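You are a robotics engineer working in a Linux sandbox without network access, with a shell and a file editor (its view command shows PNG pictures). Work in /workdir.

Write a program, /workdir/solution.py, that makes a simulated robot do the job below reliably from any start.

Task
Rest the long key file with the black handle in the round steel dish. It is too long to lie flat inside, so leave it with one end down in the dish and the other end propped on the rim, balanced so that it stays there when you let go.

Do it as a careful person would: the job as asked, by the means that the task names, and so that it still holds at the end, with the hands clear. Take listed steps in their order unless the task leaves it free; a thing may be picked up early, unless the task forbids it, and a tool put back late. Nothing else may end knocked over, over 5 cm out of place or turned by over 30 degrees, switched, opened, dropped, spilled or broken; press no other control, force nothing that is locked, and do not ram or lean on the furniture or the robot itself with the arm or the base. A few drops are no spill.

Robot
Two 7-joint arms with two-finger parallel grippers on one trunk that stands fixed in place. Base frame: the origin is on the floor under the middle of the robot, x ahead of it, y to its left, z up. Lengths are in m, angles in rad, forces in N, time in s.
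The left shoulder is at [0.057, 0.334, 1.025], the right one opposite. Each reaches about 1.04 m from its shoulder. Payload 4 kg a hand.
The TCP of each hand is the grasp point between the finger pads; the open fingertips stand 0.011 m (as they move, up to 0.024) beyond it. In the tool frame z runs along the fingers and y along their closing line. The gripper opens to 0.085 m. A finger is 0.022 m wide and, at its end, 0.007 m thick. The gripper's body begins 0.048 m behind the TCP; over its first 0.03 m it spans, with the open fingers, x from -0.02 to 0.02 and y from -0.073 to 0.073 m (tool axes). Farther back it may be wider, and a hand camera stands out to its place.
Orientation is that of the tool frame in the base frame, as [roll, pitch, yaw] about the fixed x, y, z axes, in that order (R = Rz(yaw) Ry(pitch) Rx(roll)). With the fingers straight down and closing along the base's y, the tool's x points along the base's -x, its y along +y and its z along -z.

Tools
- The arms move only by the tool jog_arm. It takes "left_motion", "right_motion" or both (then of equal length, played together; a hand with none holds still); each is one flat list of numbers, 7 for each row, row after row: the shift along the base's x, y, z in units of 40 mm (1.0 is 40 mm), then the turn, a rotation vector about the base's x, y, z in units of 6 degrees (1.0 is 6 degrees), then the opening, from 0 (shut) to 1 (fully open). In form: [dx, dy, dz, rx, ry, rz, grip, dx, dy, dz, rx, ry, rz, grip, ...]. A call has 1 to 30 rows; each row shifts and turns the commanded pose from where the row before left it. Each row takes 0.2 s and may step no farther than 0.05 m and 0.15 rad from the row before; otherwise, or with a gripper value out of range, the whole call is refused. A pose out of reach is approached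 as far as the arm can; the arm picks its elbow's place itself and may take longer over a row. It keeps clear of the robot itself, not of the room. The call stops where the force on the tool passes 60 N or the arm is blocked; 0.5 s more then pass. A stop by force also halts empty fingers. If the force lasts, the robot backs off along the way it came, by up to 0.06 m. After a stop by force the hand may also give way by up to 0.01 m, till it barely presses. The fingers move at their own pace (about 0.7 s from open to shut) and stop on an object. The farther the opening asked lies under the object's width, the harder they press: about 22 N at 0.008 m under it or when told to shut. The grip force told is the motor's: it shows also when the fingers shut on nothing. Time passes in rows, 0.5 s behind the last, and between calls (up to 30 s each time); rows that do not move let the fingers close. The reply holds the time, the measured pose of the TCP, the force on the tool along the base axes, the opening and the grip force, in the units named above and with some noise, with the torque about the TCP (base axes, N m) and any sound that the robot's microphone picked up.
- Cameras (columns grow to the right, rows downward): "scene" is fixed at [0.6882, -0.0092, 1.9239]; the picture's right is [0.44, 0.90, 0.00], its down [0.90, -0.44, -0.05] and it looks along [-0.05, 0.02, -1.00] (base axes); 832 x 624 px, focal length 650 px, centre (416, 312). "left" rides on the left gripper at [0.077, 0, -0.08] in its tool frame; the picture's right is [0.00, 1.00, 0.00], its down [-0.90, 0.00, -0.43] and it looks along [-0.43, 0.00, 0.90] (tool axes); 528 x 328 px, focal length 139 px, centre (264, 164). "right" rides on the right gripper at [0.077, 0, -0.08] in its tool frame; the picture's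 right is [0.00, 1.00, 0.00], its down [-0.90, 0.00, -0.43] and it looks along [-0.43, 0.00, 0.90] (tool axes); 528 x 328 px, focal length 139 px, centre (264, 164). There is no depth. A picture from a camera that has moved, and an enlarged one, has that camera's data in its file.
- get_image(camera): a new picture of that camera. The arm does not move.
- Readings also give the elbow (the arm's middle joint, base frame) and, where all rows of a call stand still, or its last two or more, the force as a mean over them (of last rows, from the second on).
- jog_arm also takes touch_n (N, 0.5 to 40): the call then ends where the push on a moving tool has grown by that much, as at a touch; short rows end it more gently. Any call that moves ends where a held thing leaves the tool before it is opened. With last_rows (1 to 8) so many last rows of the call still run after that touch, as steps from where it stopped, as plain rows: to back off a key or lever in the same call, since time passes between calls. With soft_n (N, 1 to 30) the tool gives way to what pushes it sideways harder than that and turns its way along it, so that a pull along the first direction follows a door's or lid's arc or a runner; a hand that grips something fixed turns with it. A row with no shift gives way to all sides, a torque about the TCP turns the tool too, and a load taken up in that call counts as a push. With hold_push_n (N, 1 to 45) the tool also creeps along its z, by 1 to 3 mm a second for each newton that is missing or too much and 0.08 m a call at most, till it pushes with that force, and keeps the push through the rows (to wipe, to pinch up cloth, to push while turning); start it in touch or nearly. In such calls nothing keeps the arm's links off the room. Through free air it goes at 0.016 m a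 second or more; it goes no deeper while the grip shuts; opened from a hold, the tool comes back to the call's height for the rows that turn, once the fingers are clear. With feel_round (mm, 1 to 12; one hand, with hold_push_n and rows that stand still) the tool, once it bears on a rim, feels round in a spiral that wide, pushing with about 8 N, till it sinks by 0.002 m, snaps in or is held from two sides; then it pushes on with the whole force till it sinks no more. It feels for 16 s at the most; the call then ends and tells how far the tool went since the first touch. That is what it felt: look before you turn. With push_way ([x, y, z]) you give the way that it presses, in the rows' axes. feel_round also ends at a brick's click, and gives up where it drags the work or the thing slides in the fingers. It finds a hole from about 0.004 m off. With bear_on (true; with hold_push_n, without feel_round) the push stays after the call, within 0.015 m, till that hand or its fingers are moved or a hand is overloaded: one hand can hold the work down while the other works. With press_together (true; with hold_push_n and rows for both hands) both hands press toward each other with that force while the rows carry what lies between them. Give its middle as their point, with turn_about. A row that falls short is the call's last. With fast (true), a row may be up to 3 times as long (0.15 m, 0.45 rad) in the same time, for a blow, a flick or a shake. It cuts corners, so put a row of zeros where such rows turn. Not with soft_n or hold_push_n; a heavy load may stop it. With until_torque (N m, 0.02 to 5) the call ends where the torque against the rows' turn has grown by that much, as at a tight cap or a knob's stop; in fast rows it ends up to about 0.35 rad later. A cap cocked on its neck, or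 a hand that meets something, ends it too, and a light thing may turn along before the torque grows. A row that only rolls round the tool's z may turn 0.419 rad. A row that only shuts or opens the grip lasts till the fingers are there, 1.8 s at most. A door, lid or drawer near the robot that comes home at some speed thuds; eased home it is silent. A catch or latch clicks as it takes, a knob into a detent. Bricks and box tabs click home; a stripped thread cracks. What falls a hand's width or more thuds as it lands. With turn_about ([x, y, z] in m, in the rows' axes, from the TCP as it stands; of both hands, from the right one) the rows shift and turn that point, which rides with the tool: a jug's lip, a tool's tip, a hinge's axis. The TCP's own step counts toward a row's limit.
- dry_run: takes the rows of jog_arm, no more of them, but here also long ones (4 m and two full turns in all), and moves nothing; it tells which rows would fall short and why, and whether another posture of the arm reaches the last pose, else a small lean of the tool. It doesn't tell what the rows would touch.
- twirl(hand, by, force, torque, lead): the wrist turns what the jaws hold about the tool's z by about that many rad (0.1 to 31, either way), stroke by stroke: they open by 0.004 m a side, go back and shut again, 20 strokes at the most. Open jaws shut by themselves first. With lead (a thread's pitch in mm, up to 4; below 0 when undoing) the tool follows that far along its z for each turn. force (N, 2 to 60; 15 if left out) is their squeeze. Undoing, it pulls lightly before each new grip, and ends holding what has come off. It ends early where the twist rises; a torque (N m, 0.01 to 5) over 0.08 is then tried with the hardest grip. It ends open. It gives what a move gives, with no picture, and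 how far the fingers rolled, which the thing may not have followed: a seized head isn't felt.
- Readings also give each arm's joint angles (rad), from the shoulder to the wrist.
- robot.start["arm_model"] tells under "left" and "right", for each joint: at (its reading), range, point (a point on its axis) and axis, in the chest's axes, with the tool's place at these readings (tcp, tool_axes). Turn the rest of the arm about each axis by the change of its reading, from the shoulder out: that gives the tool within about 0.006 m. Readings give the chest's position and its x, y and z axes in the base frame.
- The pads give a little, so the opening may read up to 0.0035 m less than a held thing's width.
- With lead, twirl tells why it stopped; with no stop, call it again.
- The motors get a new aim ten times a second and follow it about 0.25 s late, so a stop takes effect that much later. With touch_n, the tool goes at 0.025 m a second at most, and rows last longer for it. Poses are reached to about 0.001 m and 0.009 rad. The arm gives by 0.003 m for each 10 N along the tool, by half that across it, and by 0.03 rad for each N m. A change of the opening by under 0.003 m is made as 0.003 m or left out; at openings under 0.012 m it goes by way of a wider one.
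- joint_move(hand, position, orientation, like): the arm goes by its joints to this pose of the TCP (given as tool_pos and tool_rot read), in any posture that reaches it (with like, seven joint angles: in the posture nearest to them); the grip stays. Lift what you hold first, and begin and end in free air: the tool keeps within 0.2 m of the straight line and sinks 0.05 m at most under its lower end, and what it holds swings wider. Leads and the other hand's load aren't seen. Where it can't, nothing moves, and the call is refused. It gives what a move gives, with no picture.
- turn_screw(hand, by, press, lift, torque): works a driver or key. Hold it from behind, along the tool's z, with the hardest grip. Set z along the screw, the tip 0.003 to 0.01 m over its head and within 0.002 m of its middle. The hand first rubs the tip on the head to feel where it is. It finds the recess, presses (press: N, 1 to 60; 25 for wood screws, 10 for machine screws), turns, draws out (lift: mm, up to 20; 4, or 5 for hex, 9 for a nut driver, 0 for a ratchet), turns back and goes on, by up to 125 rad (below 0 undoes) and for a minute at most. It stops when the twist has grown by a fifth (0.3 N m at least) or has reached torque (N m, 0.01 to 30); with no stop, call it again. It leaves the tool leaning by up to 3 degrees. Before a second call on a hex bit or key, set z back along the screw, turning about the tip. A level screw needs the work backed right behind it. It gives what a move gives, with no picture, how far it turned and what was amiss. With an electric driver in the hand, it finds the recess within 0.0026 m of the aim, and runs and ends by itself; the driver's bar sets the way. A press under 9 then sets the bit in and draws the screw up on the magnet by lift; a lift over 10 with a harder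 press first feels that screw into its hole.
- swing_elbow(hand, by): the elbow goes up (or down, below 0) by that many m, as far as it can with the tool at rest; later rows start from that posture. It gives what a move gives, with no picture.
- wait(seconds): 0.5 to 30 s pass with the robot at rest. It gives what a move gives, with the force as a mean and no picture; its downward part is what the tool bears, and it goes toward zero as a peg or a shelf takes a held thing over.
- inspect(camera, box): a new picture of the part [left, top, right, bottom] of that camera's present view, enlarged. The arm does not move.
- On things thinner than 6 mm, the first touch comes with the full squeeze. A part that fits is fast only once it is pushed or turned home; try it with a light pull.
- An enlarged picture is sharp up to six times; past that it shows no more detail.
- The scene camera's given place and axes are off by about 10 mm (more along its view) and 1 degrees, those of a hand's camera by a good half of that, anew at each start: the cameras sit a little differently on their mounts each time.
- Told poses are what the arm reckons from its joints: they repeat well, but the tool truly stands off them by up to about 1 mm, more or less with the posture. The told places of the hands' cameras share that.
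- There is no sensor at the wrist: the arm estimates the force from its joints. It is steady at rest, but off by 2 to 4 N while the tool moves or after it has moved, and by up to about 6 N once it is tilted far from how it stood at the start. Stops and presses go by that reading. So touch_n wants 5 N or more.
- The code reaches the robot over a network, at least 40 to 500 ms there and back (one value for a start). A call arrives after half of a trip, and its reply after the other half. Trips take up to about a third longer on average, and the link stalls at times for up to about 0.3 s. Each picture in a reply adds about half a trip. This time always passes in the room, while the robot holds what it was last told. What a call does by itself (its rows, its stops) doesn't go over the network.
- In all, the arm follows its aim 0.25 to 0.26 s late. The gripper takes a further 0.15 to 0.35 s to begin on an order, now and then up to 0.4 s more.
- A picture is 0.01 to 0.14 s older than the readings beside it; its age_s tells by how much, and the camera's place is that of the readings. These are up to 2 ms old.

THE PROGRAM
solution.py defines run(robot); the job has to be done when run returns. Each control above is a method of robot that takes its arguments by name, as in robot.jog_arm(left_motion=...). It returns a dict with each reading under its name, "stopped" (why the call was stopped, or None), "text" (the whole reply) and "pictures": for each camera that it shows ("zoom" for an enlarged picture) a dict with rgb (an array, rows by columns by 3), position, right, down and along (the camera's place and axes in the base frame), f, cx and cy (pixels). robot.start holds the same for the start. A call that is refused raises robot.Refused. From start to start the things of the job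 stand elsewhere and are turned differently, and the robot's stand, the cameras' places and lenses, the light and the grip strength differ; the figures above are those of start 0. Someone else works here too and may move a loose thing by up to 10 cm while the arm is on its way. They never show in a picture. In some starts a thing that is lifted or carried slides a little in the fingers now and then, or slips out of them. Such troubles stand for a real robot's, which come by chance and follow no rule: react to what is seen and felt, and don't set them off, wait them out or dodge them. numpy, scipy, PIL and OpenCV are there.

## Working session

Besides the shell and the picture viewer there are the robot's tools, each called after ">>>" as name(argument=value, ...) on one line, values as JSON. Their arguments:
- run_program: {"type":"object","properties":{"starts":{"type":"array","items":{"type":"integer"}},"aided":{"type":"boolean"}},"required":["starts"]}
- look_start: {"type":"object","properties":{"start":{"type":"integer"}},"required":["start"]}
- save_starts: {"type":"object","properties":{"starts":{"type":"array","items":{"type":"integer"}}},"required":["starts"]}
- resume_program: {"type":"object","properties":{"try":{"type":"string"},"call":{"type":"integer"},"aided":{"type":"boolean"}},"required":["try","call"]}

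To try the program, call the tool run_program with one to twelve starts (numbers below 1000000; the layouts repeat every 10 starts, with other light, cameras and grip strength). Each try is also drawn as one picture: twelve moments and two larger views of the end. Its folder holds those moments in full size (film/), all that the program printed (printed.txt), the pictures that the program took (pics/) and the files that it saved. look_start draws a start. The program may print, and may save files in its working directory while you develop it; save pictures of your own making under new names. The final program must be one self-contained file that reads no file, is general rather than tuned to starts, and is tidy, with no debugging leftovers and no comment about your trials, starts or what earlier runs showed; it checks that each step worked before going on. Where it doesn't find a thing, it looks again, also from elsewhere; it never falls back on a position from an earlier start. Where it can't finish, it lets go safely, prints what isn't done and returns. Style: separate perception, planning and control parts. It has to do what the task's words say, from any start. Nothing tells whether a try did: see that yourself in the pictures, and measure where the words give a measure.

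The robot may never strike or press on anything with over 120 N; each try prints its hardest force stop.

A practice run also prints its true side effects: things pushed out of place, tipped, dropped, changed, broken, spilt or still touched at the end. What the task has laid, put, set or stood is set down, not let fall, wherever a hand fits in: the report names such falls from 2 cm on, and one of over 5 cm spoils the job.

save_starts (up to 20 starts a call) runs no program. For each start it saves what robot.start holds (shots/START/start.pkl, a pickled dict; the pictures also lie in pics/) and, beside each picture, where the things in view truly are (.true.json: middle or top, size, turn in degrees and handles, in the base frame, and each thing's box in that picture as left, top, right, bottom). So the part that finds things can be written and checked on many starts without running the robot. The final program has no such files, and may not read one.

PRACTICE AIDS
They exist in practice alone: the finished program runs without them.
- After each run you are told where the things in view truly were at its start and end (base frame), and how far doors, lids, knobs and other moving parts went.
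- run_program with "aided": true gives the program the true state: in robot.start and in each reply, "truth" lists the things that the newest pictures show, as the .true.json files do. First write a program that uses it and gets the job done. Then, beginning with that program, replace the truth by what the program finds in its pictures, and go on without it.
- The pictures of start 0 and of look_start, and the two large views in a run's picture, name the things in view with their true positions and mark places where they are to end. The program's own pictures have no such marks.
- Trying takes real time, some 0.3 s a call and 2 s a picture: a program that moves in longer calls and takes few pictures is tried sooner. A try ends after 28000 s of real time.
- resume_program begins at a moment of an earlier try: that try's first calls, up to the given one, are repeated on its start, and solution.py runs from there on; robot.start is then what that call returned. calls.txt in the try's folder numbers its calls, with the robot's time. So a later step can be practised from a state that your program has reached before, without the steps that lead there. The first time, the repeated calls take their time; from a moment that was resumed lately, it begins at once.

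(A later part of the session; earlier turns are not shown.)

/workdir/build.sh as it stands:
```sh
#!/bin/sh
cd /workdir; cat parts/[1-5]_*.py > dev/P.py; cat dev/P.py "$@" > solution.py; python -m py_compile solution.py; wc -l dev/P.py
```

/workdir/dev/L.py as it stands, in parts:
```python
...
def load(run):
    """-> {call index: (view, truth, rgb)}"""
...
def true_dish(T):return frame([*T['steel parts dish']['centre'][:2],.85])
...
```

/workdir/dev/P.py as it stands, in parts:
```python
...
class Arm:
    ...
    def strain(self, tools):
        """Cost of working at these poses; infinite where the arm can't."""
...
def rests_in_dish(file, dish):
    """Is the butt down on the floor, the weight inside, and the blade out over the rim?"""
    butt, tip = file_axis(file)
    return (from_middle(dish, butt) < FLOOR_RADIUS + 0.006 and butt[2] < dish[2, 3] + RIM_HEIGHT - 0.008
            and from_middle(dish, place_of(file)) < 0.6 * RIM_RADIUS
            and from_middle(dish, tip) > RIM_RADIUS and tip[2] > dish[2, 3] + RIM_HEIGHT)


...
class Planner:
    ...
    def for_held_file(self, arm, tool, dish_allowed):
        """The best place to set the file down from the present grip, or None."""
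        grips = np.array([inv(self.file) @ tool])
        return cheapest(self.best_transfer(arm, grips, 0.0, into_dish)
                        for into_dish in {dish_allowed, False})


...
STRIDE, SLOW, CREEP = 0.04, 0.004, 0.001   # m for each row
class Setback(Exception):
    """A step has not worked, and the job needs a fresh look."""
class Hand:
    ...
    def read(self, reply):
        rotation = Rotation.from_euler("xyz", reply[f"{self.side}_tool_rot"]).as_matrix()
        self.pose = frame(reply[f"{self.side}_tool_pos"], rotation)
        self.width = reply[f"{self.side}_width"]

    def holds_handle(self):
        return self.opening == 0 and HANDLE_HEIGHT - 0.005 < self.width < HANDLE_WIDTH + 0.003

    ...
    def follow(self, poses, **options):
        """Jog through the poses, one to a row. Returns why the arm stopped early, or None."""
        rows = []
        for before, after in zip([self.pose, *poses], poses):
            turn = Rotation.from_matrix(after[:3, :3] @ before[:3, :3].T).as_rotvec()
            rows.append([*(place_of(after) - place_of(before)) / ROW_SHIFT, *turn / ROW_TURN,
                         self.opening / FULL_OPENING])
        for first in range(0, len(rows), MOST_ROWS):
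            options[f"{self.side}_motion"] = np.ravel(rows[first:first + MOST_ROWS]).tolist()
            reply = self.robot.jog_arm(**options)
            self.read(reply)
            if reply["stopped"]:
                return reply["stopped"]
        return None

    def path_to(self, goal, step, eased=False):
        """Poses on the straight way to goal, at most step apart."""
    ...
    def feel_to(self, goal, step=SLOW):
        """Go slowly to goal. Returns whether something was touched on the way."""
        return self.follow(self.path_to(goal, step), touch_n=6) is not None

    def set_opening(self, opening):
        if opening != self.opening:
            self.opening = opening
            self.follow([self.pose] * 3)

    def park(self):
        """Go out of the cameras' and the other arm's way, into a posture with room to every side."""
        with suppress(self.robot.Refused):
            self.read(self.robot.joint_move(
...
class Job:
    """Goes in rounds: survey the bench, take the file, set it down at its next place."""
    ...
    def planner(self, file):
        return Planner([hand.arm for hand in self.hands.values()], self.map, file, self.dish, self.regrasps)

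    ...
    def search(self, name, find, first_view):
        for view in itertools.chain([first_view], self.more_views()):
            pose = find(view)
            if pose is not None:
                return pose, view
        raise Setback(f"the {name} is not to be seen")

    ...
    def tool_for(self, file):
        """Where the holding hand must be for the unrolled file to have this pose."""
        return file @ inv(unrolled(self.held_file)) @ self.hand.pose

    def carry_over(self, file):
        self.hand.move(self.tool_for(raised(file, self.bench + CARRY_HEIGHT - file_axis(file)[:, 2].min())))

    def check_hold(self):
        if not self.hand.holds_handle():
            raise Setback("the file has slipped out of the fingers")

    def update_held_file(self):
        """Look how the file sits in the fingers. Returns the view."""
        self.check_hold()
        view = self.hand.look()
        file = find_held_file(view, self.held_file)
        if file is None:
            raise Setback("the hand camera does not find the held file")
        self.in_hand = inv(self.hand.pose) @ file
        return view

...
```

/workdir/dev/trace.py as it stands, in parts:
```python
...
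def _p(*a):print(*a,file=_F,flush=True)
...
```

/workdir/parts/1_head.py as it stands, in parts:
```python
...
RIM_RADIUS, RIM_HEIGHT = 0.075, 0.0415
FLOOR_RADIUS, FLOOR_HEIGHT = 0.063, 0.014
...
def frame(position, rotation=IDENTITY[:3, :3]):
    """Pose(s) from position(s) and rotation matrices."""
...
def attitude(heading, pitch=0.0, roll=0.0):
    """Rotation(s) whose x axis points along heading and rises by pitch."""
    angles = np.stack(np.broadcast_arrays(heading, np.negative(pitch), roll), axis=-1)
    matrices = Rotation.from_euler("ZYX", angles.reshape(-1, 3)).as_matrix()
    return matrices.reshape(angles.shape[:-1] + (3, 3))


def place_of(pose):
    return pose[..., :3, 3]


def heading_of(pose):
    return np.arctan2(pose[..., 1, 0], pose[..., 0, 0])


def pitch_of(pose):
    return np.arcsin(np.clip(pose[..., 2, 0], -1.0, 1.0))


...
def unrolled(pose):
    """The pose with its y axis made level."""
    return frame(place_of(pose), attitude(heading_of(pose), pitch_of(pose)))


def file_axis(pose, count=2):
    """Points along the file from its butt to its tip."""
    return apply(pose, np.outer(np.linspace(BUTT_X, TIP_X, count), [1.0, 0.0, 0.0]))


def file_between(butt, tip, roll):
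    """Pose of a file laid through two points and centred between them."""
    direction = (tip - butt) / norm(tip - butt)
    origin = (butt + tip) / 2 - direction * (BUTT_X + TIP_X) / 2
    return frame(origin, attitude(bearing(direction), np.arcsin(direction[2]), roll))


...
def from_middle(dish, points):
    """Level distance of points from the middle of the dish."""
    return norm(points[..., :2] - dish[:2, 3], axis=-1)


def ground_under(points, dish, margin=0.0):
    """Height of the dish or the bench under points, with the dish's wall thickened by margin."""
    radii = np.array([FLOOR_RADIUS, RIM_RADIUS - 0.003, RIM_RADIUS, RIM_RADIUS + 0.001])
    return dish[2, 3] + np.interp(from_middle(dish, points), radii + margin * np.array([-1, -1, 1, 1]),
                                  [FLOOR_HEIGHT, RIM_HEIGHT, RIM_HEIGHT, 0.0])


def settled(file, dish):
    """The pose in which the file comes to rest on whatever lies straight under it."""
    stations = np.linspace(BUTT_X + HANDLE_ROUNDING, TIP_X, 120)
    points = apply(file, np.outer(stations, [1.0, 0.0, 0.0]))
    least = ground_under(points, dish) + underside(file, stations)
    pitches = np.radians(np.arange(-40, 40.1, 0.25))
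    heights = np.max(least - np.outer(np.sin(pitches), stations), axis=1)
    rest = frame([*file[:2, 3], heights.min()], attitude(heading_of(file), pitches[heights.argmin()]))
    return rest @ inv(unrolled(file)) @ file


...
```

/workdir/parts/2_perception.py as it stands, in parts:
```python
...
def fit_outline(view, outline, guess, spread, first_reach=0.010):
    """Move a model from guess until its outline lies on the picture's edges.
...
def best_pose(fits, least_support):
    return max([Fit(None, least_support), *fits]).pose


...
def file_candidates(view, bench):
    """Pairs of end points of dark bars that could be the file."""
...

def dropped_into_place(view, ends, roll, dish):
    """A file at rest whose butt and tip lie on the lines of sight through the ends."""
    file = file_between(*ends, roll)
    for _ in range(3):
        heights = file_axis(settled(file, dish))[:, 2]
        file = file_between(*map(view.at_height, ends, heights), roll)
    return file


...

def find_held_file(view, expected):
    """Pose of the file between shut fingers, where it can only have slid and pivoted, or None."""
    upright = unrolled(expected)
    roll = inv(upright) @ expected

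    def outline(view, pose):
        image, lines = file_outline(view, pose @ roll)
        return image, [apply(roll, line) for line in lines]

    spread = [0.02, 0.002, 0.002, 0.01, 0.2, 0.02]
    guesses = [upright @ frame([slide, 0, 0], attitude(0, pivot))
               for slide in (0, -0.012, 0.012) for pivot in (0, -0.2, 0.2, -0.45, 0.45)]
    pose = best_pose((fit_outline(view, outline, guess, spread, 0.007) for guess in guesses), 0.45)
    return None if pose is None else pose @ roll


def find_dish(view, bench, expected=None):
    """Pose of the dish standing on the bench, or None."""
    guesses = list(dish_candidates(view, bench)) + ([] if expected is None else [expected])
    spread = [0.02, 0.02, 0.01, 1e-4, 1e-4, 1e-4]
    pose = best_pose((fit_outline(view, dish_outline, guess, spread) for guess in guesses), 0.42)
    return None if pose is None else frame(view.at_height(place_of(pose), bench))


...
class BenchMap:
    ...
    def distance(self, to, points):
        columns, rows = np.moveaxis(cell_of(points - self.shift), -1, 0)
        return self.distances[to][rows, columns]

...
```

>>> run_program(starts=[7,10,11,12,13,14,15,16,17,18,19,54], aided=true)

```text
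start 7: the program ran to its end; ended at 133 s after 55 calls; force stops 0; side effects: none; picture: runs/010_start7/film.png
truly, at the start (base frame, m): key file middle [0.748, 0.219, 0.857], turned 178.0 degrees; steel parts dish middle [0.85, -0.178, 0.871], turned -130.0 degrees
truly, at the end (base frame, m): key file middle [0.89, -0.147, 0.89], turned 37.0 degrees; steel parts dish middle [0.85, -0.178, 0.871], turned -130.0 degrees
truly, parts that move: main bench cells drawer slides from 0 (shut) to 320 (open) mm: 0 at the start, 0 to 0 on the way, 0 at the end; capping press lever turns from 0 (shut) to 70 (open) degrees: -0 at the start, -0 to -0 on the way, -0 at the end; rekey set button slides from 0 (shut) to 3 (open) mm: -0 at the start, -0 to -0 on the way, -0 at the end; tweezers arm turns from 0 (shut) to 3 (open) degrees: -0 at the start, -0 to -0 on the way, -0 at the end; main bench picks drawer slides from 0 (shut) to 320 (open) mm: 0 at the start, 0 to 0 on the way, 0 at the end; ignition plug turns from 0 (shut) to 90 (open) degrees: 0 at the start, 0 to 0 on the way, 0 at the end
Done: the file rests with its handle in the dish and its blade on the rim.

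start 10: the program ran to its end; ended at 162 s after 60 calls; force stops 0; side effects: none; picture: runs/010_start10/film.png
truly, at the start (base frame, m): key file middle [0.735, 0.3, 0.857], turned 92.0 degrees; steel parts dish middle [0.846, -0.142, 0.871], turned -50.0 degrees
truly, at the end (base frame, m): key file middle [0.887, -0.11, 0.89], turned 38.0 degrees; steel parts dish middle [0.846, -0.142, 0.871], turned -50.0 degrees
truly, parts that move: main bench cells drawer slides from 0 (shut) to 320 (open) mm: 0 at the start, 0 to 0 on the way, 0 at the end; tweezers arm turns from 0 (shut) to 3 (open) degrees: -0 at the start, -0 to -0 on the way, -0 at the end; main bench picks drawer slides from 0 (shut) to 320 (open) mm: 0 at the start, 0 to 0 on the way, 0 at the end; practice cylinder plug turns from 0 (shut) to 90 (open) degrees: 0 at the start, 0 to 0 on the way, 0 at the end; ignition plug turns from 0 (shut) to 90 (open) degrees: 0 at the start, 0 to 0 on the way, 0 at the end
Done: the file rests with its handle in the dish and its blade on the rim.

start 11: the program ran to its end; ended at 68 s after 29 calls; force stops 0; side effects: none; picture: runs/010_start11/film.png
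truly, at the start (base frame, m): key file middle [0.624, 0.425, 0.857], turned 103.0 degrees; steel parts dish middle [0.739, 0.002, 0.871], turned 5.0 degrees
truly, at the end (base frame, m): key file middle [0.787, 0.022, 0.89], turned 23.0 degrees; steel parts dish middle [0.739, 0.002, 0.871], turned 5.0 degrees
truly, parts that move: main bench cells drawer slides from 0 (shut) to 320 (open) mm: 0 at the start, 0 to 0 on the way, 0 at the end; tweezers arm turns from 0 (shut) to 3 (open) degrees: -0 at the start, -0 to -0 on the way, -0 at the end; main bench car blanks drawer slides from 0 (shut) to 320 (open) mm: 0 at the start, 0 to 0 on the way, 0 at the end; main bench picks drawer slides from 0 (shut) to 320 (open) mm: 0 at the start, 0 to 0 on the way, 0 at the end
Done: the file rests with its handle in the dish and its blade on the rim.

start 12: the program ran to its end; ended at 72 s after 29 calls; force stops 0; side effects: none; picture: runs/010_start12/film.png
truly, at the start (base frame, m): key file middle [0.661, 0.113, 0.857], turned 6.0 degrees; steel parts dish middle [0.705, -0.307, 0.871], turned 49.0 degrees
truly, at the end (base frame, m): key file middle [0.713, -0.256, 0.89], turned 82.0 degrees; steel parts dish middle [0.705, -0.307, 0.871], turned 49.0 degrees
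truly, parts that move: main bench cells drawer slides from 0 (shut) to 320 (open) mm: 0 at the start, 0 to 0 on the way, 0 at the end; main bench picks drawer slides from 0 (shut) to 320 (open) mm: 0 at the start, 0 to 0 on the way, 0 at the end
Done: the file rests with its handle in the dish and its blade on the rim.

start 13: the program ran to its end; ended at 72 s after 29 calls; force stops 0; side effects: none; picture: runs/010_start13/film.png
truly, at the start (base frame, m): key file middle [0.63, 0.253, 0.857], turned 107.0 degrees; steel parts dish middle [0.672, -0.127, 0.871], turned 110.0 degrees; plug follower middle [0.688, 0.03, 0.856], turned -84.0 degrees; door key middle [0.698, 0.169, 0.851], turned -90.0 degrees
truly, at the end (base frame, m): key file middle [0.724, -0.141, 0.891], turned -15.0 degrees; steel parts dish middle [0.672, -0.127, 0.871], turned 110.0 degrees
truly, parts that move: main bench cells drawer slides from 0 (shut) to 320 (open) mm: 0 at the start, 0 to 0 on the way, 0 at the end; main bench picks drawer slides from 0 (shut) to 320 (open) mm: 0 at the start, 0 to 0 on the way, 0 at the end; tweezers arm turns from 0 (shut) to 3 (open) degrees: -0 at the start, -0 to -0 on the way, -0 at the end
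Done: the file rests with its handle in the dish and its blade on the rim.

start 14: the program ran to its end; ended at 131 s after 58 calls; force stops 0; side effects: none; picture: runs/010_start14/film.png
truly, at the start (base frame, m): key file middle [0.651, 0.282, 0.857], turned -156.0 degrees; steel parts dish middle [0.76, -0.211, 0.871], turned -2.0 degrees
truly, at the end (base frame, m): key file middle [0.786, -0.165, 0.89], turned 60.0 degrees; steel parts dish middle [0.76, -0.211, 0.871], turned -2.0 degrees
truly, parts that move: main bench cells drawer slides from 0 (shut) to 320 (open) mm: 0 at the start, 0 to 0 on the way, 0 at the end; main bench car blanks drawer slides from 0 (shut) to 320 (open) mm: 0 at the start, 0 to 0 on the way, 0 at the end; main bench picks drawer slides from 0 (shut) to 320 (open) mm: 0 at the start, 0 to 0 on the way, 0 at the end; ignition plug turns from 0 (shut) to 90 (open) degrees: 0 at the start, 0 to 0 on the way, 0 at the end
Done: the file rests with its handle in the dish and its blade on the rim.

start 15: the program ran to its end; ended at 128 s after 53 calls; force stops 0; side effects: none; picture: runs/010_start15/film.png
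truly, at the start (base frame, m): key file middle [0.712, 0.287, 0.857], turned 38.0 degrees; steel parts dish middle [0.708, -0.33, 0.871], turned -167.0 degrees
truly, at the end (base frame, m): key file middle [0.745, -0.295, 0.89], turned 45.0 degrees; steel parts dish middle [0.708, -0.33, 0.871], turned -167.0 degrees
truly, parts that move: main bench cells drawer slides from 0 (shut) to 320 (open) mm: 0 at the start, 0 to 0 on the way, 0 at the end; tweezers arm turns from 0 (shut) to 3 (open) degrees: -0 at the start, -0 to -0 on the way, -0 at the end; main bench picks drawer slides from 0 (shut) to 320 (open) mm: 0 at the start, 0 to 0 on the way, 0 at the end
Done: the file rests with its handle in the dish and its blade on the rim.

start 16: the program ran to its end; ended at 72 s after 29 calls; force stops 0; side effects: none; picture: runs/010_start16/film.png
truly, at the start (base frame, m): key file middle [0.668, 0.022, 0.857], turned -69.0 degrees; steel parts dish middle [0.631, -0.349, 0.871], turned 152.0 degrees
truly, at the end (base frame, m): key file middle [0.673, -0.379, 0.89], turned -38.0 degrees; steel parts dish middle [0.631, -0.349, 0.871], turned 152.0 degrees
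truly, parts that move: main bench cells drawer slides from 0 (shut) to 320 (open) mm: 0 at the start, 0 to 0 on the way, 0 at the end; main bench picks drawer slides from 0 (shut) to 320 (open) mm: 0 at the start, 0 to 0 on the way, 0 at the end
Done: the file rests with its handle in the dish and its blade on the rim.

start 17: the program ran to its end; ended at 116 s after 53 calls; force stops 0; side effects: none; picture: runs/010_start17/film.png
truly, at the start (base frame, m): key file middle [0.748, 0.219, 0.857], turned 178.0 degrees; steel parts dish middle [0.85, -0.178, 0.871], turned -130.0 degrees
truly, at the end (base frame, m): key file middle [0.89, -0.147, 0.89], turned 38.0 degrees; steel parts dish middle [0.85, -0.178, 0.871], turned -130.0 degrees
truly, parts that move: main bench cells drawer slides from 0 (shut) to 320 (open) mm: 0 at the start, 0 to 0 on the way, 0 at the end; tweezers arm turns from 0 (shut) to 3 (open) degrees: -0 at the start, -0 to -0 on the way, -0 at the end; main bench picks drawer slides from 0 (shut) to 320 (open) mm: 0 at the start, 0 to 0 on the way, 0 at the end; ignition plug turns from 0 (shut) to 90 (open) degrees: 0 at the start, 0 to 0 on the way, 0 at the end
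Done: the file rests with its handle in the dish and its blade on the rim.

start 18: the program ran to its end; ended at 70 s after 29 calls; force stops 0; side effects: none; picture: runs/010_start18/film.png
truly, at the start (base frame, m): key file middle [0.559, 0.116, 0.857], turned 102.0 degrees; steel parts dish middle [0.776, -0.148, 0.871], turned 26.0 degrees; door key middle [0.769, 0.169, 0.851], turned -90.0 degrees; plug follower middle [0.759, 0.03, 0.856], turned -84.0 degrees
truly, at the end (base frame, m): key file middle [0.796, -0.1, 0.89], turned 68.0 degrees; steel parts dish middle [0.776, -0.148, 0.871], turned 26.0 degrees
truly, parts that move: main bench picks drawer slides from 0 (shut) to 320 (open) mm: 0 at the start, 0 to 0 on the way, 0 at the end; main bench cells drawer slides from 0 (shut) to 320 (open) mm: 0 at the start, 0 to 0 on the way, 0 at the end
Done: the file rests with its handle in the dish and its blade on the rim.

start 19: the program ran to its end; ended at 68 s after 29 calls; force stops 0; side effects: none; picture: runs/010_start19/film.png
truly, at the start (base frame, m): key file middle [0.723, 0.175, 0.857], turned 42.0 degrees; steel parts dish middle [0.691, -0.142, 0.871], turned -62.0 degrees
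truly, at the end (base frame, m): key file middle [0.743, -0.141, 0.89], turned 0.0 degrees; steel parts dish middle [0.691, -0.142, 0.871], turned -62.0 degrees
truly, parts that move: main bench cells drawer slides from 0 (shut) to 320 (open) mm: 0 at the start, 0 to 0 on the way, 0 at the end; main bench picks drawer slides from 0 (shut) to 320 (open) mm: 0 at the start, 0 to 0 on the way, 0 at the end
Done: the file rests with its handle in the dish and its blade on the rim.

start 54: the program ran to its end; ended at 117 s after 53 calls; force stops 0; side effects: none; picture: runs/010_start54/film.png
truly, at the start (base frame, m): key file middle [0.652, 0.282, 0.857], turned -156.0 degrees; steel parts dish middle [0.76, -0.211, 0.871], turned -2.0 degrees
truly, at the end (base frame, m): key file middle [0.787, -0.165, 0.891], turned 59.0 degrees; steel parts dish middle [0.76, -0.211, 0.871], turned -2.0 degrees
truly, parts that move: main bench cells drawer slides from 0 (shut) to 320 (open) mm: 0 at the start, 0 to 0 on the way, 0 at the end; tweezers arm turns from 0 (shut) to 3 (open) degrees: -0 at the start, -0 to -0 on the way, -0 at the end; main bench car blanks drawer slides from 0 (shut) to 320 (open) mm: 0 at the start, 0 to 0 on the way, 0 at the end; main bench picks drawer slides from 0 (shut) to 320 (open) mm: 0 at the start, 0 to 0 on the way, 0 at the end
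Done: the file rests with its handle in the dish and its blade on the rim.
```

```bash
cd /workdir; cat > dev/summ.py <<'E'
import sys,re,glob,numpy as np
for run in sys.argv[1:]:
    L=open(run+'/trace.txt').read().split('\n');S={};tips=[];o=[]
    for l in L:
        m=re.search(r'\* (find_\w+) (\w+) \[([\d.]*)',l)
        if m:S.setdefault(m[1][5:9]+m[2][0],[]).append(float(m[3] or 0))
        m=re.search(r'plan (\w)\w+ c=(\S+) s=(\S+) lean=(\S+) cant=(\S+) tip=\[(.*?)\] -> (\w)',l)
        if m:
            t=[float(x) for x in m[6].split()];tips.append(f"{m[1]}{'-' if m[3]=='-1' else ''}{float(m[4]):.0f}/{t[0]:.0f}{m[7]}")
        if 'touches' in l or 'SETBACK' in l or 'REFUSED' in l:o.append(l[2:90])
        m=re.search(r'mount (\S+)',l)
        if m:S.setdefault('mt',[]).append(float(m[1]))
    print(run.split('_')[1],' '.join(f'{k}={min(v)}' for k,v in S.items()),' '.join(tips),*o)
E
python dev/summ.py runs/010_*; grep -v "mount" runs/010_start10/trace.txt | cut -c1-150 | sed -n 3,45p
```

```text
start10 mt=0.96 dishV=0.97 fileV=0.84 fileH=0.88 heldH=0.73 dishH=0.87 l0/0s l0/0s l-0/0s r20/0D r20/0D r20/-0D r20/0D r20/0D touches [851.  850.6] shift [-2. -6.  0.]
start11 mt=0.64 dishV=0.98 fileV=0.97 fileH=0.98 heldH=0.83 dishH=0.88 l20/0D l20/0D l19/-1D touches [850.8] shift [-10.  -4.   0.]
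start12 mt=0.95 dishV=0.94 fileV=0.94 fileH=0.94 heldH=0.85 dishH=0.82 r10/0D r10/0D r11/-0D touches [850.5] shift [ 20. -14.   0.]
start13 mt=0.95 dishV=0.97 fileV=0.93 fileH=0.97 heldH=0.83 dishH=0.8 l10/0D l10/0D l12/-0D touches [850.6] shift [14.  8.  0.]
start14 mt=0.96 dishV=0.96 fileV=0.97 fileH=0.94 heldH=0.8 dishH=0.8 l-10/0s l-10/0s l-12/0s r10/0D r10/0D r10/1D r10/1D touches [850.8 850.3] shift [12. -4.  0.]
start15 mt=0.73 dishV=0.97 fileV=0.93 fileH=0.97 heldH=0.86 dishH=0.81 l30/-15D l20/0s l20/0s r20/0D r20/0D r20/-0D touches [850.5 850.5] shift [  2. -12.   0.]
start16 mt=0.96 dishV=0.95 fileV=0.92 fileH=0.97 heldH=0.82 dishH=0.76 l30/-15D l30/0D l30/-0D touches [850.6] shift [-14.  12.   0.]
start17 mt=0.96 dishV=0.98 fileV=0.96 fileH=0.88 heldH=0.72 dishH=0.9 l-30/-15s l-30/-15s l-25/-16s r20/0D r20/0D r20/-1D touches [851.8 849.8] shift [6. 0. 0.]
start18 mt=0.95 dishV=0.98 fileV=0.93 fileH=0.97 heldH=0.82 dishH=0.88 r20/0D r20/0D r21/-0D touches [850.3] shift [-4.  0.  0.]
start19 mt=0.96 dishV=0.98 fileV=0.91 fileH=0.97 heldH=0.85 dishH=0.81 l20/0D l20/0D l21/-2D touches [850.4] shift [ 4. -8.  0.]
start54 mt=0.95 dishV=0.89 fileV=0.95 fileH=0.92 heldH=0.69 dishH=0.86 l-10/0s l-10/0s l-13/-1s r10/0D r10/0D r11/-1D touches [850.6 850.1] shift [14. 16.  0.]
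start7 mt=0.95 dishV=0.93 fileV=0.97 fileH=0.92 heldH=0.73 dishH=0.88 l-30/-15s l-20/-15s l-20/-15s l-22/-14s r20/0D r20/0D r20/-0D touches [849.8 849.8] shift [-52. -12.   0.]
5 * find_dish View [1.0, 0.12] [ 844.8 -135.7  871. ] [0. 0.]  ERR [-1.2  6.3 -0. ] true [0.846, -0.142, 0.871] -50.0 0 [0.85, 0.892]
5 * find_file View [0.97, 0.62] [735.4 305.5 853.5] [91.5  0. ]  ERR [ 0.4  5.5 -3.5] true [0.735, 0.3, 0.857] 92.0 0 [0.85, 0.865]
* plan left c=1.69 s=1 lean=0.0 cant=-0 tip=[ 0.  0. -6.] -> spot [612.  158.  857.5] 75
6   jog l 23  t 26.3 [0.7306, 0.2585, 0.9651] w 0.0853 0.2 F [-1.5, -0.8, 0.2] q [ 0.1  1.   0.   0.4 -0.   1.7 -1.7] 
7 * find_file HandView [0.98, 0.56] [734.4 300.1 859.2] [91.7  0.5]  ERR [-0.6  0.1  2.2] true [0.735, 0.3, 0.857] 92.0 0 [0.85, 0.865]
* plan left c=1.41 s=1 lean=0.0 cant=-0 tip=[ 0.  0. -6.] -> spot [612.  158.  857.5] 75
8   jog l 2  t 30.9 [0.736, 0.2524, 0.9371] w 0.0341 0.1 F [-1.5, 1.1, 1.1] q [ 0.1  1.1  0.1  0.5 -0.   1.6 -1.7] 
9   jog l 8 T t 33.5 [0.736, 0.2526, 0.9057] w 0.0341 0.0 F [-1.6, 1.8, 1.2] q [ 0.1  1.1  0.1  0.6 -0.   1.5 -1.7] 
10 * find_file HandView [0.96, 0.75] [734.4 298.1 858.1] [91.7  1.2]  ERR [-0.6 -1.9  1.1] true [0.735, 0.3, 0.857] 92.0 0 [0.85, 0.865]
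11   jog l 1  t 36.5 [0.7357, 0.2503, 0.9056] w 0.0341 0.0 F [0.3, 1.3, 1.4] q [ 0.1  1.1  0.1  0.6 -0.   1.5 -1.7] 
12   jog l 7 T t 38.9 [0.7352, 0.2503, 0.8817] w 0.0341 0.0 F [-0.2, 0.7, 0.9] q [ 0.1  1.1  0.1  0.6 -0.   1.5 -1.7] 
13   jog l 19 T t 42.5 [0.7359, 0.2502, 0.874] w 0.0341 0.0 F [-0.5, 1.7, 2.0] q [ 0.1  1.1  0.1  0.6 -0.   1.4 -1.7] stopped in row 13 (left hand): t
14   jog l 1  t 43.6 [0.7359, 0.2503, 0.8759] w 0.0341 0.1 F [-1.9, 1.5, 1.0] q [ 0.1  1.1  0.1  0.6 -0.   1.4 -1.7] 
15   jog l 3  t 45.8 [0.7359, 0.2504, 0.8761] w 0.018 23.3 F [-2.0, 2.1, 2.5] q [ 0.1  1.1  0.1  0.6 -0.   1.4 -1.7] 
16   jog l 3  t 47.4 [0.7353, 0.2502, 0.9471] w 0.018 23.9 F [-0.1, 0.2, -2.0] q [ 0.1  1.1  0.1  0.4 -0.   1.7 -1.7] 
17 * find_held_file HandView [0.9] [733.6 297.6 929.2] [91.7  1. ]  ERR [-0.4 -2.4  0.2] true [0.734, 0.3, 0.929] 92.0 0 [0.921, 0.936]
* plan left c=0.78 s=1 lean=-0.0 cant=-0 tip=[ 0.3 -0.3 -5.3] -> spot [612.  158.  857.5] 75
18   jog l 6  t 50.5 [0.6123, 0.1587, 0.9474] w 0.018 24.2 F [0.0, 1.9, -0.8] q [ 0.3  0.7  0.   1.1 -0.   1.3 -1.6] 
19 * find_held_file HandView [0.88] [625.2 205.4 930.3] [75.   0.4]  ERR [ 0.2 -0.6  2.3] true [0.625, 0.206, 0.928] 75.0 1 [0.918, 0.937]
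20   jog l 16 T t 55.4 [0.6115, 0.157, 0.8858] w 0.018 24.0 F [0.9, 1.6, 2.0] q [ 0.3  0.8  0.   1.2 -0.   1.1 -1.6] 
21 * find_held_file HandView [0.88] [623.5 203.9 869.7] [75.  1.]  ERR [-0.5 -1.1  2.7] true [0.624, 0.205, 0.867] 75.0 1 [0.858, 0.876]
22   jog l 6 T t 58.3 [0.6115, 0.1574, 0.8804] w 0.018 23.7 F [-1.3, 0.7, 1.8] q [ 0.3  0.8  0.   1.2 -0.   1.1 -1.6] 
23   jog l 26 T t 61.0 [0.6119, 0.1572, 0.8769] w 0.018 23.6 F [-1.4, -0.3, 3.0] q [ 0.3  0.8  0.   1.3 -0.   1.1 -1.6] stopped in row 8 (left hand): 
24   jog l 3  t 63.2 [0.6119, 0.1572, 0.8769] w 0.0341 0.2 F [-1.2, -0.3, 2.3] q [ 0.3  0.8  0.   1.3 -0.   1.1 -1.6] 
25   jog l 5  t 65.3 [0.6117, 0.1579, 0.9916] w 0.0341 0.1 F [-1.7, 0.6, 0.4] q [ 0.3  0.7  0.   1.  -0.   1.4 -1.6] 
26   jog l 23  t 70.9 [0.3298, 0.6511, 1.1639] w 0.0853 0.1 F [0.9, 1.7, -0.3] q [-0.7  0.3  0.3  1.2 -0.1  1.7  0.1] 
27   joi l 0  t 72.5 [0.3296, 0.6518, 1.165] w 0.0853 0.0 F [-0.9, 1.2, 0.5] q [-0.8  0.3  0.1  1.2 -0.   1.7  0. ] 
28 * find_dish View [1.0] [ 842.9 -141.3  872. ] [0. 0.]  ERR [-3.1  0.7  1. ] true [0.846, -0.142, 0.871] -50.0 0 [0.85, 0.892]
28 * find_file View [0.98, 0.51] [622.8 204.2 853.6] [74.7  0.1]  ERR [-1.2 -0.8 -3.4] true [0.624, 0.205, 0.857] 75.0 0 [0.85, 0.865]
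* plan right c=0.51 s=1 lean=20.0 cant=-0 tip=[ 0.   0.  -2.2] -> DISH [ 846.2 -138.8  887. ] 37
29   jog r 30  t 82.2 [0.6032, 0.1327, 0.9731] w 0.0853 0.0 F [0.4, -1.0, 0.6] q [ 0.4  0.9 -0.6  0.8  0.4  1.2  0.4] 
30   jog r 3  t 83.9 [0.6095, 0.1511, 0.9689] w 0.0853 0.0 F [0.4, -0.3, -0.5] q [ 0.4  1.  -0.6  0.7  0.4  1.2  0.5] 
31 * find_file HandView [0.97, 0.49] [623.  203.8 856.2] [75.1  0.5]  ERR [-1.  -1.2 -0.8] true [0.624, 0.205, 0.857] 75.0 0 [0.85, 0.865]
* plan right c=0.26 s=1 lean=20.0 cant=-0 tip=[ 0.   0.  -2.2] -> DISH [ 846.2 -138.8  887. ] 38
32   jog r 2  t 88.5 [0.6094, 0.1499, 0.9362] w 0.0341 0.1 F [1.0, 0.4, 2.1] q [ 0.4  1.  -0.7  0.8  0.4  1.1  0.5] 
33   jog r 8 T t 91.0 [0.6085, 0.1501, 0.9059] w 0.0341 0.0 F [2.1, -0.2, 0.3] q [ 0.4  1.  -0.7  0.9  0.4  1.1  0.5] 
34 * find_file HandView [0.96, 0.51] [623.2 203.1 856.8] [75.1  1.1]  ERR [-0.8 -1.9 -0.2] true [0.624, 0.205, 0.857] 75.0 0 [0.85, 0.865]
35   jog r 1  t 94.1 [0.6085, 0.149, 0.9057] w 0.0341 0.0 F [1.4, -0.5, -0.3] q [ 0.4  1.  -0.7  0.9  0.4  1.   0.5] 
36   jog r 6 T t 96.2 [0.6084, 0.1493, 0.8822] w 0.0341 0.1 F [1.9, -0.1, 1.2] q [ 0.4  1.  -0.7  0.9  0.4  1.   0.5] 
37   jog r 19 T t 100.0 [0.6086, 0.1492, 0.8757] w 0.0341 0.0 F [1.9, -0.8, 1.0] q [ 0.4  1.  -0.6  0.9  0.4  1.   0.5] stopped in row 14 (right hand)
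38   jog r 1  t 101.1 [0.6082, 0.1495, 0.8767] w 0.0341 0.0 F [1.7, 0.7, -0.7] q [ 0.4  1.  -0.7  0.9  0.4  1.   0.5] 
39   jog r 3  t 103.3 [0.6086, 0.1491, 0.877] w 0.018 23.6 F [1.4, 0.3, -0.5] q [ 0.4  1.  -0.7  0.9  0.4  1.   0.5] 
40   jog r 3  t 104.8 [0.6082, 0.149, 0.9494] w 0.018 23.4 F [1.2, -1.0, 0.1] q [ 0.4  1.  -0.7  0.8  0.4  1.2  0.5] 
```

```bash
cd /workdir && cut -c1-150 runs/010_start10/trace.txt | sed -E 's/q \[[^]]*\]//' | sed -n 48,80p; echo; cut -c1-150 runs/010_start14/trace.txt | sed -E 's/q \[[^]]*\]//'| sed -n 49,68p; echo; grep '\*' runs/010_start17/trace.txt | sed -n 6,13p | cut -c1-150; grep -h mount runs/010_start1[15]/trace.txt
```

```text
41 * find_held_file HandView [0.93] [623.3 203.3 930.6] [74.7  0.6]  ERR [-0.7 -0.7  0.6] true [0.624, 0.204, 0.93] 75.0 0 [0.923, 0.938]
* plan right c=0.19 s=1 lean=20.4 cant=1 tip=[-0.2  0.5 -3.1] -> DISH [ 846.2 -138.8  887. ] 38
42   jog r 14  t 109.8 [0.8364, -0.1468, 0.9586] w 0.018 23.8 F [-0.1, -0.4, 0.2]  
43 * find_held_file HandView [0.73] [ 882.9 -110.5  954. ] [37.5 14.1]  ERR [-2.1 -0.5  0. ] true [0.885, -0.11, 0.954] 38.0 13 [0.92, 0.987]
43 * find_dish HandView [0.87, 0.21] [ 845.  -142.3  871.6] [0. 0.]  ERR [-1.  -0.3  0.6] true [0.846, -0.142, 0.871] -50.0 0 [0.85, 0.892]
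44   jog r 11 T t 113.8 [0.8378, -0.1473, 0.9147] w 0.018 23.5 F [-0.5, -1.4, 0.5]  
45 * find_held_file HandView [0.75] [ 884.8 -111.   910.1] [37.5 13.9]  ERR [-1.2 -0.   1.1] true [0.886, -0.111, 0.909] 38.0 13 [0.877, 0.941]
45 * find_dish HandView [0.88, 0.17] [ 845.  -141.9  871.6] [0. 0.]  ERR [-1.   0.1  0.6] true [0.846, -0.142, 0.871] -50.0 0 [0.85, 0.892]
46   jog r 7 T t 117.1 [0.8382, -0.1482, 0.9091] w 0.018 23.7 F [-0.1, -0.8, 0.1]  
47   jog r 27 T t 121.3 [0.8384, -0.1474, 0.8992] w 0.018 23.5 F [-0.3, -1.2, 1.1]  stopped in row 16 (right han
48   jog r 3  t 123.3 [0.8385, -0.1473, 0.8992] w 0.0341 0.1 F [0.3, -0.9, 0.6]  
49   jog r 4  t 125.1 [0.8385, -0.1474, 0.9918] w 0.0341 0.0 F [0.7, -0.1, -0.1]  
50   jog r 28  t 131.7 [0.3298, -0.6524, 1.1633] w 0.0853 0.1 F [1.0, -0.3, 0.0]  
51   joi r 0  t 133.1 [0.3298, -0.6523, 1.1646] w 0.0853 0.0 F [0.7, -0.5, 0.3]  
52 * find_dish View [0.97, 0.11] [ 842.9 -141.4  871.6] [0. 0.]  ERR [-3.1  0.6  0.6] true [0.846, -0.142, 0.871] -50.0 0 [0.85, 0.892]
52 * find_file View [0.84, 0.64] [ 881.6 -110.7  893.4] [35.6  2.9]  ERR [-5.4 -0.7  3.4] true [0.887, -0.11, 0.89] 38.0 10 [0.864, 0.917]
* plan right c=0.38 s=1 lean=20.0 cant=-0 tip=[ 0.   0.  -2.2] -> DISH [ 846.1 -139.   886.5] 37
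53   jog r 28  t 142.5 [0.8234, -0.1482, 0.9919] w 0.0853 0.0 F [1.5, -0.4, -0.3]  
54 * find_dish HandView [0.92, 0.16] [ 844.3 -141.9  871.6] [0. 0.]  ERR [-1.7  0.1  0.6] true [0.846, -0.142, 0.871] -50.0 0 [0.85, 0.892]
54 * find_file HandView [0.88, 0.68] [ 890.5 -106.5  891.8] [37.4  3.7]  ERR [3.5 3.5 1.8] true [0.887, -0.11, 0.89] 38.0 10 [0.864, 0.917]
* plan right c=0.22 s=1 lean=20.0 cant=-0 tip=[ 0.   0.  -2.2] -> DISH [ 847.6 -139.4  886.5] 37
55   jog r 2  t 147.6 [0.8333, -0.1433, 0.9681] w 0.0341 0.0 F [0.3, -0.3, 0.0]  
56   jog r 9 T t 150.4 [0.8426, -0.1411, 0.9389] w 0.0341 0.2 F [0.4, 0.0, -0.6]  
57 * find_dish HandView [0.9, 0.21] [ 845.1 -142.1  871.6] [0. 0.]  ERR [-0.9 -0.1  0.6] true [0.846, -0.142, 0.871] -50.0 0 [0.85, 0.892]
57 * find_file HandView [0.88, 0.67] [ 886.3 -109.8  894.5] [37.6  5.7]  ERR [-0.7  0.2  4.5] true [0.887, -0.11, 0.89] 38.0 10 [0.864, 0.917]
58   jog r 2  t 153.9 [0.8257, -0.1447, 0.9912] w 0.0341 0.1 F [0.5, -1.4, -0.1]  
59   jog r 28  t 160.5 [0.3301, -0.6519, 1.1638] w 0.0849 0.1 F [0.4, -0.7, -0.7]  
60   joi r 0  t 161.7 [0.3299, -0.652, 1.1651] w 0.0849 0.0 F [1.3, -0.3, -1.0]  
* touches [851.  850.6] shift [-2. -6.  0.]

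42 * find_held_file HandView [0.93] [635.9  61.8 930.3] [89.9  1.3]  ERR [-0.1 -0.2  1.3] true [0.636, 0.062, 0.929] 90.0 0 [0.922, 0.937]
* plan right c=0.11 s=1 lean=10.4 cant=0 tip=[ 1.   0.5 -3.7] -> DISH [ 764.7 -208.9  886.8] 60
43   jog r 10  t 104.5 [0.7607, -0.2163, 0.9598] w 0.018 38.9 F [-0.1, 4.0, -1.5]  
44 * find_held_file HandView [0.91] [ 787.7 -168.8  951. ] [60.3 13.5]  ERR [-0.3 -0.8  0. ] true [0.788, -0.168, 0.951] 60.0 12 [0.92, 0.982]
44 * find_dish HandView [0.8, 0.29] [ 760.5 -209.7  871.3] [0. 0.]  ERR [0.5 1.3 0.3] true [0.76, -0.211, 0.871] -2.0 0 [0.85, 0.892]
45   jog r 11 T t 108.0 [0.7582, -0.2138, 0.9257] w 0.018 39.2 F [0.6, 0.2, -2.9]  stopped in row 11 (right hand
46   jog r 2  t 109.2 [0.7589, -0.2144, 0.9621] w 0.018 39.0 F [0.4, -0.9, -3.3]  
47 * find_held_file HandView [0.92] [ 786.6 -167.4  953.6] [59.9 13.7]  ERR [-0.4 -0.4  0.6] true [0.787, -0.167, 0.953] 60.0 13 [0.922, 0.985]
* plan right c=0.02 s=1 lean=10.3 cant=0 tip=[ 0.8  0.4 -2.4] -> DISH [ 762.5 -206.1  886.3] 60
48   jog r 1  t 110.9 [0.7582, -0.2136, 0.9621] w 0.018 38.6 F [1.8, -2.8, -3.2]  
49 * find_held_file HandView [0.92] [ 785.5 -166.8  953.2] [59.9 14. ]  ERR [-0.5 -0.8  0.2] true [0.786, -0.166, 0.953] 60.0 13 [0.921, 0.985]
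49 * find_dish HandView [0.86, 0.3] [ 760.6 -209.8  871.3] [0. 0.]  ERR [0.6 1.2 0.3] true [0.76, -0.211, 0.871] -2.0 0 [0.85, 0.892]
50   jog r 11 T t 114.5 [0.7574, -0.2131, 0.9193] w 0.018 38.1 F [2.8, 0.0, 0.3]  
51 * find_held_file HandView [0.88] [ 785.  -165.9  910.3] [59.9 13.6]  ERR [ 0.  -0.9  0.3] true [0.785, -0.165, 0.91] 60.0 13 [0.878, 0.942]
51 * find_dish HandView [0.82] [ 760.6 -210.2  871.3] [0. 0.]  ERR [0.6 0.8 0.3] true [0.76, -0.211, 0.871] -2.0 0 [0.85, 0.892]
52   jog r 7 T t 117.2 [0.7584, -0.2138, 0.9124] w 0.018 38.6 F [4.6, 0.3, -2.5]  
53   jog r 26 T t 120.4 [0.7588, -0.2137, 0.9047] w 0.018 38.3 F [3.6, 0.6, 0.7]  stopped in row 12 (right hand)
54   jog r 3  t 122.1 [0.7588, -0.2137, 0.9047] w 0.034 0.0 F [3.8, 0.5, -0.4]  
55   jog r 4  t 123.6 [0.7586, -0.2137, 0.9901] w 0.034 0.1 F [1.2, -1.8, -0.9]  
56   jog r 25  t 129.4 [0.3301, -0.6515, 1.1648] w 0.0852 0.2 F [1.2, 2.3, -2.3]  

7 * find_file HandView [0.96, 0.51] [747.  219.6 854.8] [178.3   0.1]  ERR [-1.   0.6 -2.2] true [0.748, 0.219, 0.857] 178.0 0 [0.85, 0.865]
* plan left c=2.12 s=-1 lean=30.0 cant=0 tip=[-15.    0.   -0.5] -> spot [636.   86.  857.5] 90
10 * find_file HandView [0.88, 0.59] [747.3 219.4 856.7] [178.4   0.1]  ERR [-0.7  0.4 -0.3] true [0.748, 0.219, 0.857] 178.0 0 [0.85, 0.865]
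17 * find_held_file HandView [0.75] [747.4 218.9 922.5] [178.7  -4.6]  ERR [-0.6 -0.1 -1.5] true [0.748, 0.219, 0.924] 179.0 2 [0.913, 0.935]
* plan left c=0.83 s=-1 lean=25.1 cant=-0 tip=[-15.6  -0.2   2.4] -> spot [636.   86.  857.5] 90
19 * find_held_file HandView [0.73] [635.4 133.4 928.3] [89.9  1.5]  ERR [ 0.4  1.4 -1.7] true [0.635, 0.132, 0.93] 90.0 2 [0.918, 0.943]
21 * find_held_file HandView [0.72] [635.2 133.4 870.6] [89.9  0.4]  ERR [ 0.2  1.4 -2.4] true [0.635, 0.132, 0.873] 90.0 1 [0.863, 0.883]
29 * find_dish View [1.0, 0.21] [ 854.7 -178.2  872.8] [0. 0.]  ERR [ 4.7 -0.2  1.8] true [0.85, -0.178, 0.871] -130.0 0 [0.85, 0.892]
* mount 0.64 [ 3.5  1.6 12.1]
* mount 0.97 [ 6.5  5.4 -0.8]
* mount 0.88 [ 3.2  1.3 12.3]
* mount 0.73 [-3.3 -0.  -8.1]
* mount 0.97 [ -0.9   0.3 -11.5]
* mount 0.91 [-3.4  0.1 -8.3]
```

```bash
cd /workdir && python - <<'E'
h=open('parts/1_head.py').read()
h=h[:h.index('def ground_under')]+'''def ground_under(points, dish, margin=0.0):
    """Height of the dish's floor, its rim or the bench under points; margin broadens the rim."""
    beyond_rim = from_middle(dish, points) - RIM_RADIUS
    return dish[2, 3] + np.select([beyond_rim < -0.003 - 1.5 * margin, beyond_rim < margin],
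                                  [FLOOR_HEIGHT, RIM_HEIGHT], 0.0)


'''+h[h.index('def settled'):]
open('parts/1_head.py','w').write(h)
p=open('parts/2_perception.py').read()
p=p[:p.index('def dropped_into_place')]+'''def seen_at_rest(view, file, dish):
    """A file at rest whose ends lie on the same lines of sight as this one's."""
    ends, roll = file_axis(file), inv(unrolled(file)) @ file
    for _ in range(3):
        heights = file_axis(settled(file, dish))[:, 2]
        file = file_between(*map(view.at_height, ends, heights)) @ roll
    return file


def file_guesses(view, dish):
    """Poses for each dark bar: either way round, flat or on edge, and near the dish propped up."""
    for ends in file_candidates(view, dish[2, 3]):
        lifts = [(0.0, 0.0)]
        if from_middle(dish, np.linspace(*ends)).min() < 2 * RIM_RADIUS:
            lifts += [(0.04, 0.04), (0.014, 0.055), (0.055, 0.014), (0.0, 0.08), (0.08, 0.0)]
        for pair, lift, roll in itertools.product((ends, ends[::-1]), lifts, (0.0, np.pi / 2)):
            file = file_between(*map(view.at_height, pair, pair[:, 2] + lift))
            yield seen_at_rest(view, file @ frame([0, 0, 0], attitude(0, 0, roll)), dish)


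def find_file(view, dish, expected=None):
    """Pose of the file lying on the bench or the dish, or None."""
    def fit(guess):
        return fit_outline(view, file_outline, guess, [0.02, 0.02, 0.007, 0.01, 0.01, 0.2])

    guesses = [] if expected is None else [expected]
    for guess in file_guesses(view, dish):
        if not any(np.allclose(guess, other, atol=0.01) for other in guesses):
            guesses.append(guess)
    if not guesses:
        return None
    best = max(map(fit, guesses))
    if best.support < 0.9:   # the sides may match while the ends don't
        best = max(best, *(fit(seen_at_rest(view, best.pose @ frame([slide, 0, 0]), dish))
                           for slide in np.linspace(-0.1, 0.1, 15)))
    return best_pose([best], 0.68)


'''+p[p.index('def find_held_file'):]
open('parts/2_perception.py','w').write(p)
h=open('parts/1_head.py').read()
h=h.replace("def file_between(butt, tip, roll):","def file_between(butt, tip):").replace("np.arcsin(direction[2]), roll))","np.arcsin(direction[2])))").replace("Pose of a file laid through","Pose of an unrolled file laid through")
open('parts/1_head.py','w').write(h)

p=open('parts/4_control.py').read()
p=p.replace('''        rows = []
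        for before''','''        rows, holding = [], self.holds_handle()
        for before''')
p=p.replace('''            self.read(reply)
            if reply["stopped"]:''','''            self.read(reply)
            if holding and not self.holds_handle():
                raise Setback("the file has slipped out of the fingers")
            if reply["stopped"]:''')
p=p.replace('''        """Go slowly to goal. Returns whether something was touched on the way."""
        return self.follow(self.path_to(goal, step), touch_n=6) is not None
''','''        """Go slowly to goal. Returns whether something was touched on the way.

        The force reading wanders, so a touch counts when it comes twice at one place.
        """
        touches = []
        while self.follow(self.path_to(goal, CREEP if touches else step), touch_n=6):
            if len(touches) == 3 or touches and norm(place_of(self.pose) - touches[-1]) < 0.0015:
                return True
            touches.append(place_of(self.pose))
        return False
''')
open('parts/4_control.py','w').write(p)
p=open('parts/5_job.py').read()
p=p.replace('''    def check_hold(self):
        if not self.hand.holds_handle():
            raise Setback("the file has slipped out of the fingers")

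''','').replace("        self.check_hold()\n","")
open('parts/5_job.py','w').write(p)
E
cat > dev/inject.py <<'E'


# ---- staged mishaps (development only) ----
def _stage(job):
    return int(abs(job.robot.start['left_tool_pos'][0])*1e4+.5)
_deliver=Job.deliver;_N=[0]
def _dl(s,dish_allowed=True):
    rng=np.random.default_rng(_stage(s)+_N[0]);h=s.hand
    if dish_allowed and _N[0]<2:
        s.carry_over(unrolled(s.held_file));s.update_held_file()
        t=s.planner(s.held_file).for_held_file(h.arm,h.pose,True)
        if t.into_dish:
            _N[0]+=1
            for _ in range(200):
                a=rng.uniform(-np.pi,np.pi);r=rng.uniform(0,.11)
                tg=frame([r*np.cos(a),r*np.sin(a),0])@t.target
                if s.map.distance('edge',place_of(tg))>.09 and s.map.distance('tall',file_axis(tg,5)).min()>.04 and s.map.distance('things',file_axis(tg,9)).min()>.015 and np.isfinite(h.arm.strain(s.tool_for(tg))):break
            s.carry_over(tg);_p('* STAGED DROP',r,np.degrees(a-heading_of(tg)))
            s.robot.jog_arm(**{h.side+'_motion':[0,0,0,0,0,0,.33]*3+[0]*21})
    return _deliver(s,dish_allowed)
Job.deliver=_dl
E
./build.sh dev/trace.py dev/inject.py
cat > dev/t_replay.py <<'E'
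from L import *
import P
_b=P.best_pose
def bp(f,l):
    f=list(f);P.SUP=max(f).support if f else 0;return _b(f,l)
P.best_pose=bp
for run in sys.argv[1:]:
    o=[]
    for i,(v,T,_) in load(run).items():
        if 'key file' not in T or (type(v) is not View and v.opening<.03):continue
        f=T['key file']
        if f['foot_top_z'][1]<.87:continue
        D=find_dish(v,.8505,true_dish(T) if type(v) is not View else None)
        if D is None:o.append(f'{i}:nodish');D=true_dish(T)
        F=find_file(v,D)
        if F is None:o.append(f'{i}:NONE {P.SUP:.2f}');continue
        e=(file_axis(F).mean(0)-place_of(D)-f['centre']+place_of(true_dish(T)))*1e3
        o.append(f"{i}{type(v).__name__[0]}:{P.SUP:.2f} e{norm(e[:2]):.0f},{e[2]:.0f} p{np.degrees(pitch_of(F)):.0f}/{f['tilt']} {'R' if rests_in_dish(F,D) else 'x'}")
    print(run,' | '.join(o))
E
python dev/t_replay.py runs/010_* runs/009_start[0-68]
```

```text
1131 dev/P.py
runs/010_start10 52V:0.95 e2,-2 p11/10 R | 54H:0.90 e1,-2 p12/10 R | 57H:0.92 e1,-0 p11/10 R
runs/010_start11 29V:0.95 e1,3 p9/10 R
runs/010_start12 29V:0.94 e1,4 p9/10 R
runs/010_start13 29V:0.93 e1,-5 p10/10 R
runs/010_start14 58V:0.97 e1,-0 p9/10 R
runs/010_start15 53V:0.94 e3,-6 p10/10 R
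runs/010_start16 29V:0.92 e2,-2 p12/10 R
runs/010_start17 53V:0.96 e1,-5 p9/10 R
runs/010_start18 29V:0.94 e3,-11 p9/10 R
runs/010_start19 29V:0.94 e0,-14 p10/10 R
runs/010_start54 53V:0.95 e1,-2 p9/10 R
runs/010_start7 55V:0.97 e2,-6 p9/10 R
runs/009_start0 58V:0.94 e0,-3 p9/10 R
runs/009_start1 30V:0.93 e0,4 p10/10 R
runs/009_start2 31V:0.90 e3,-9 p10/10 R
runs/009_start3 31V:0.91 e1,5 p11/10 R
runs/009_start5 31V:0.97 e2,-5 p9/10 R
runs/009_start6 31V:0.92 e1,-6 p9/10 R
runs/009_start8 35V:0.96 e1,-0 p10/10 R
```

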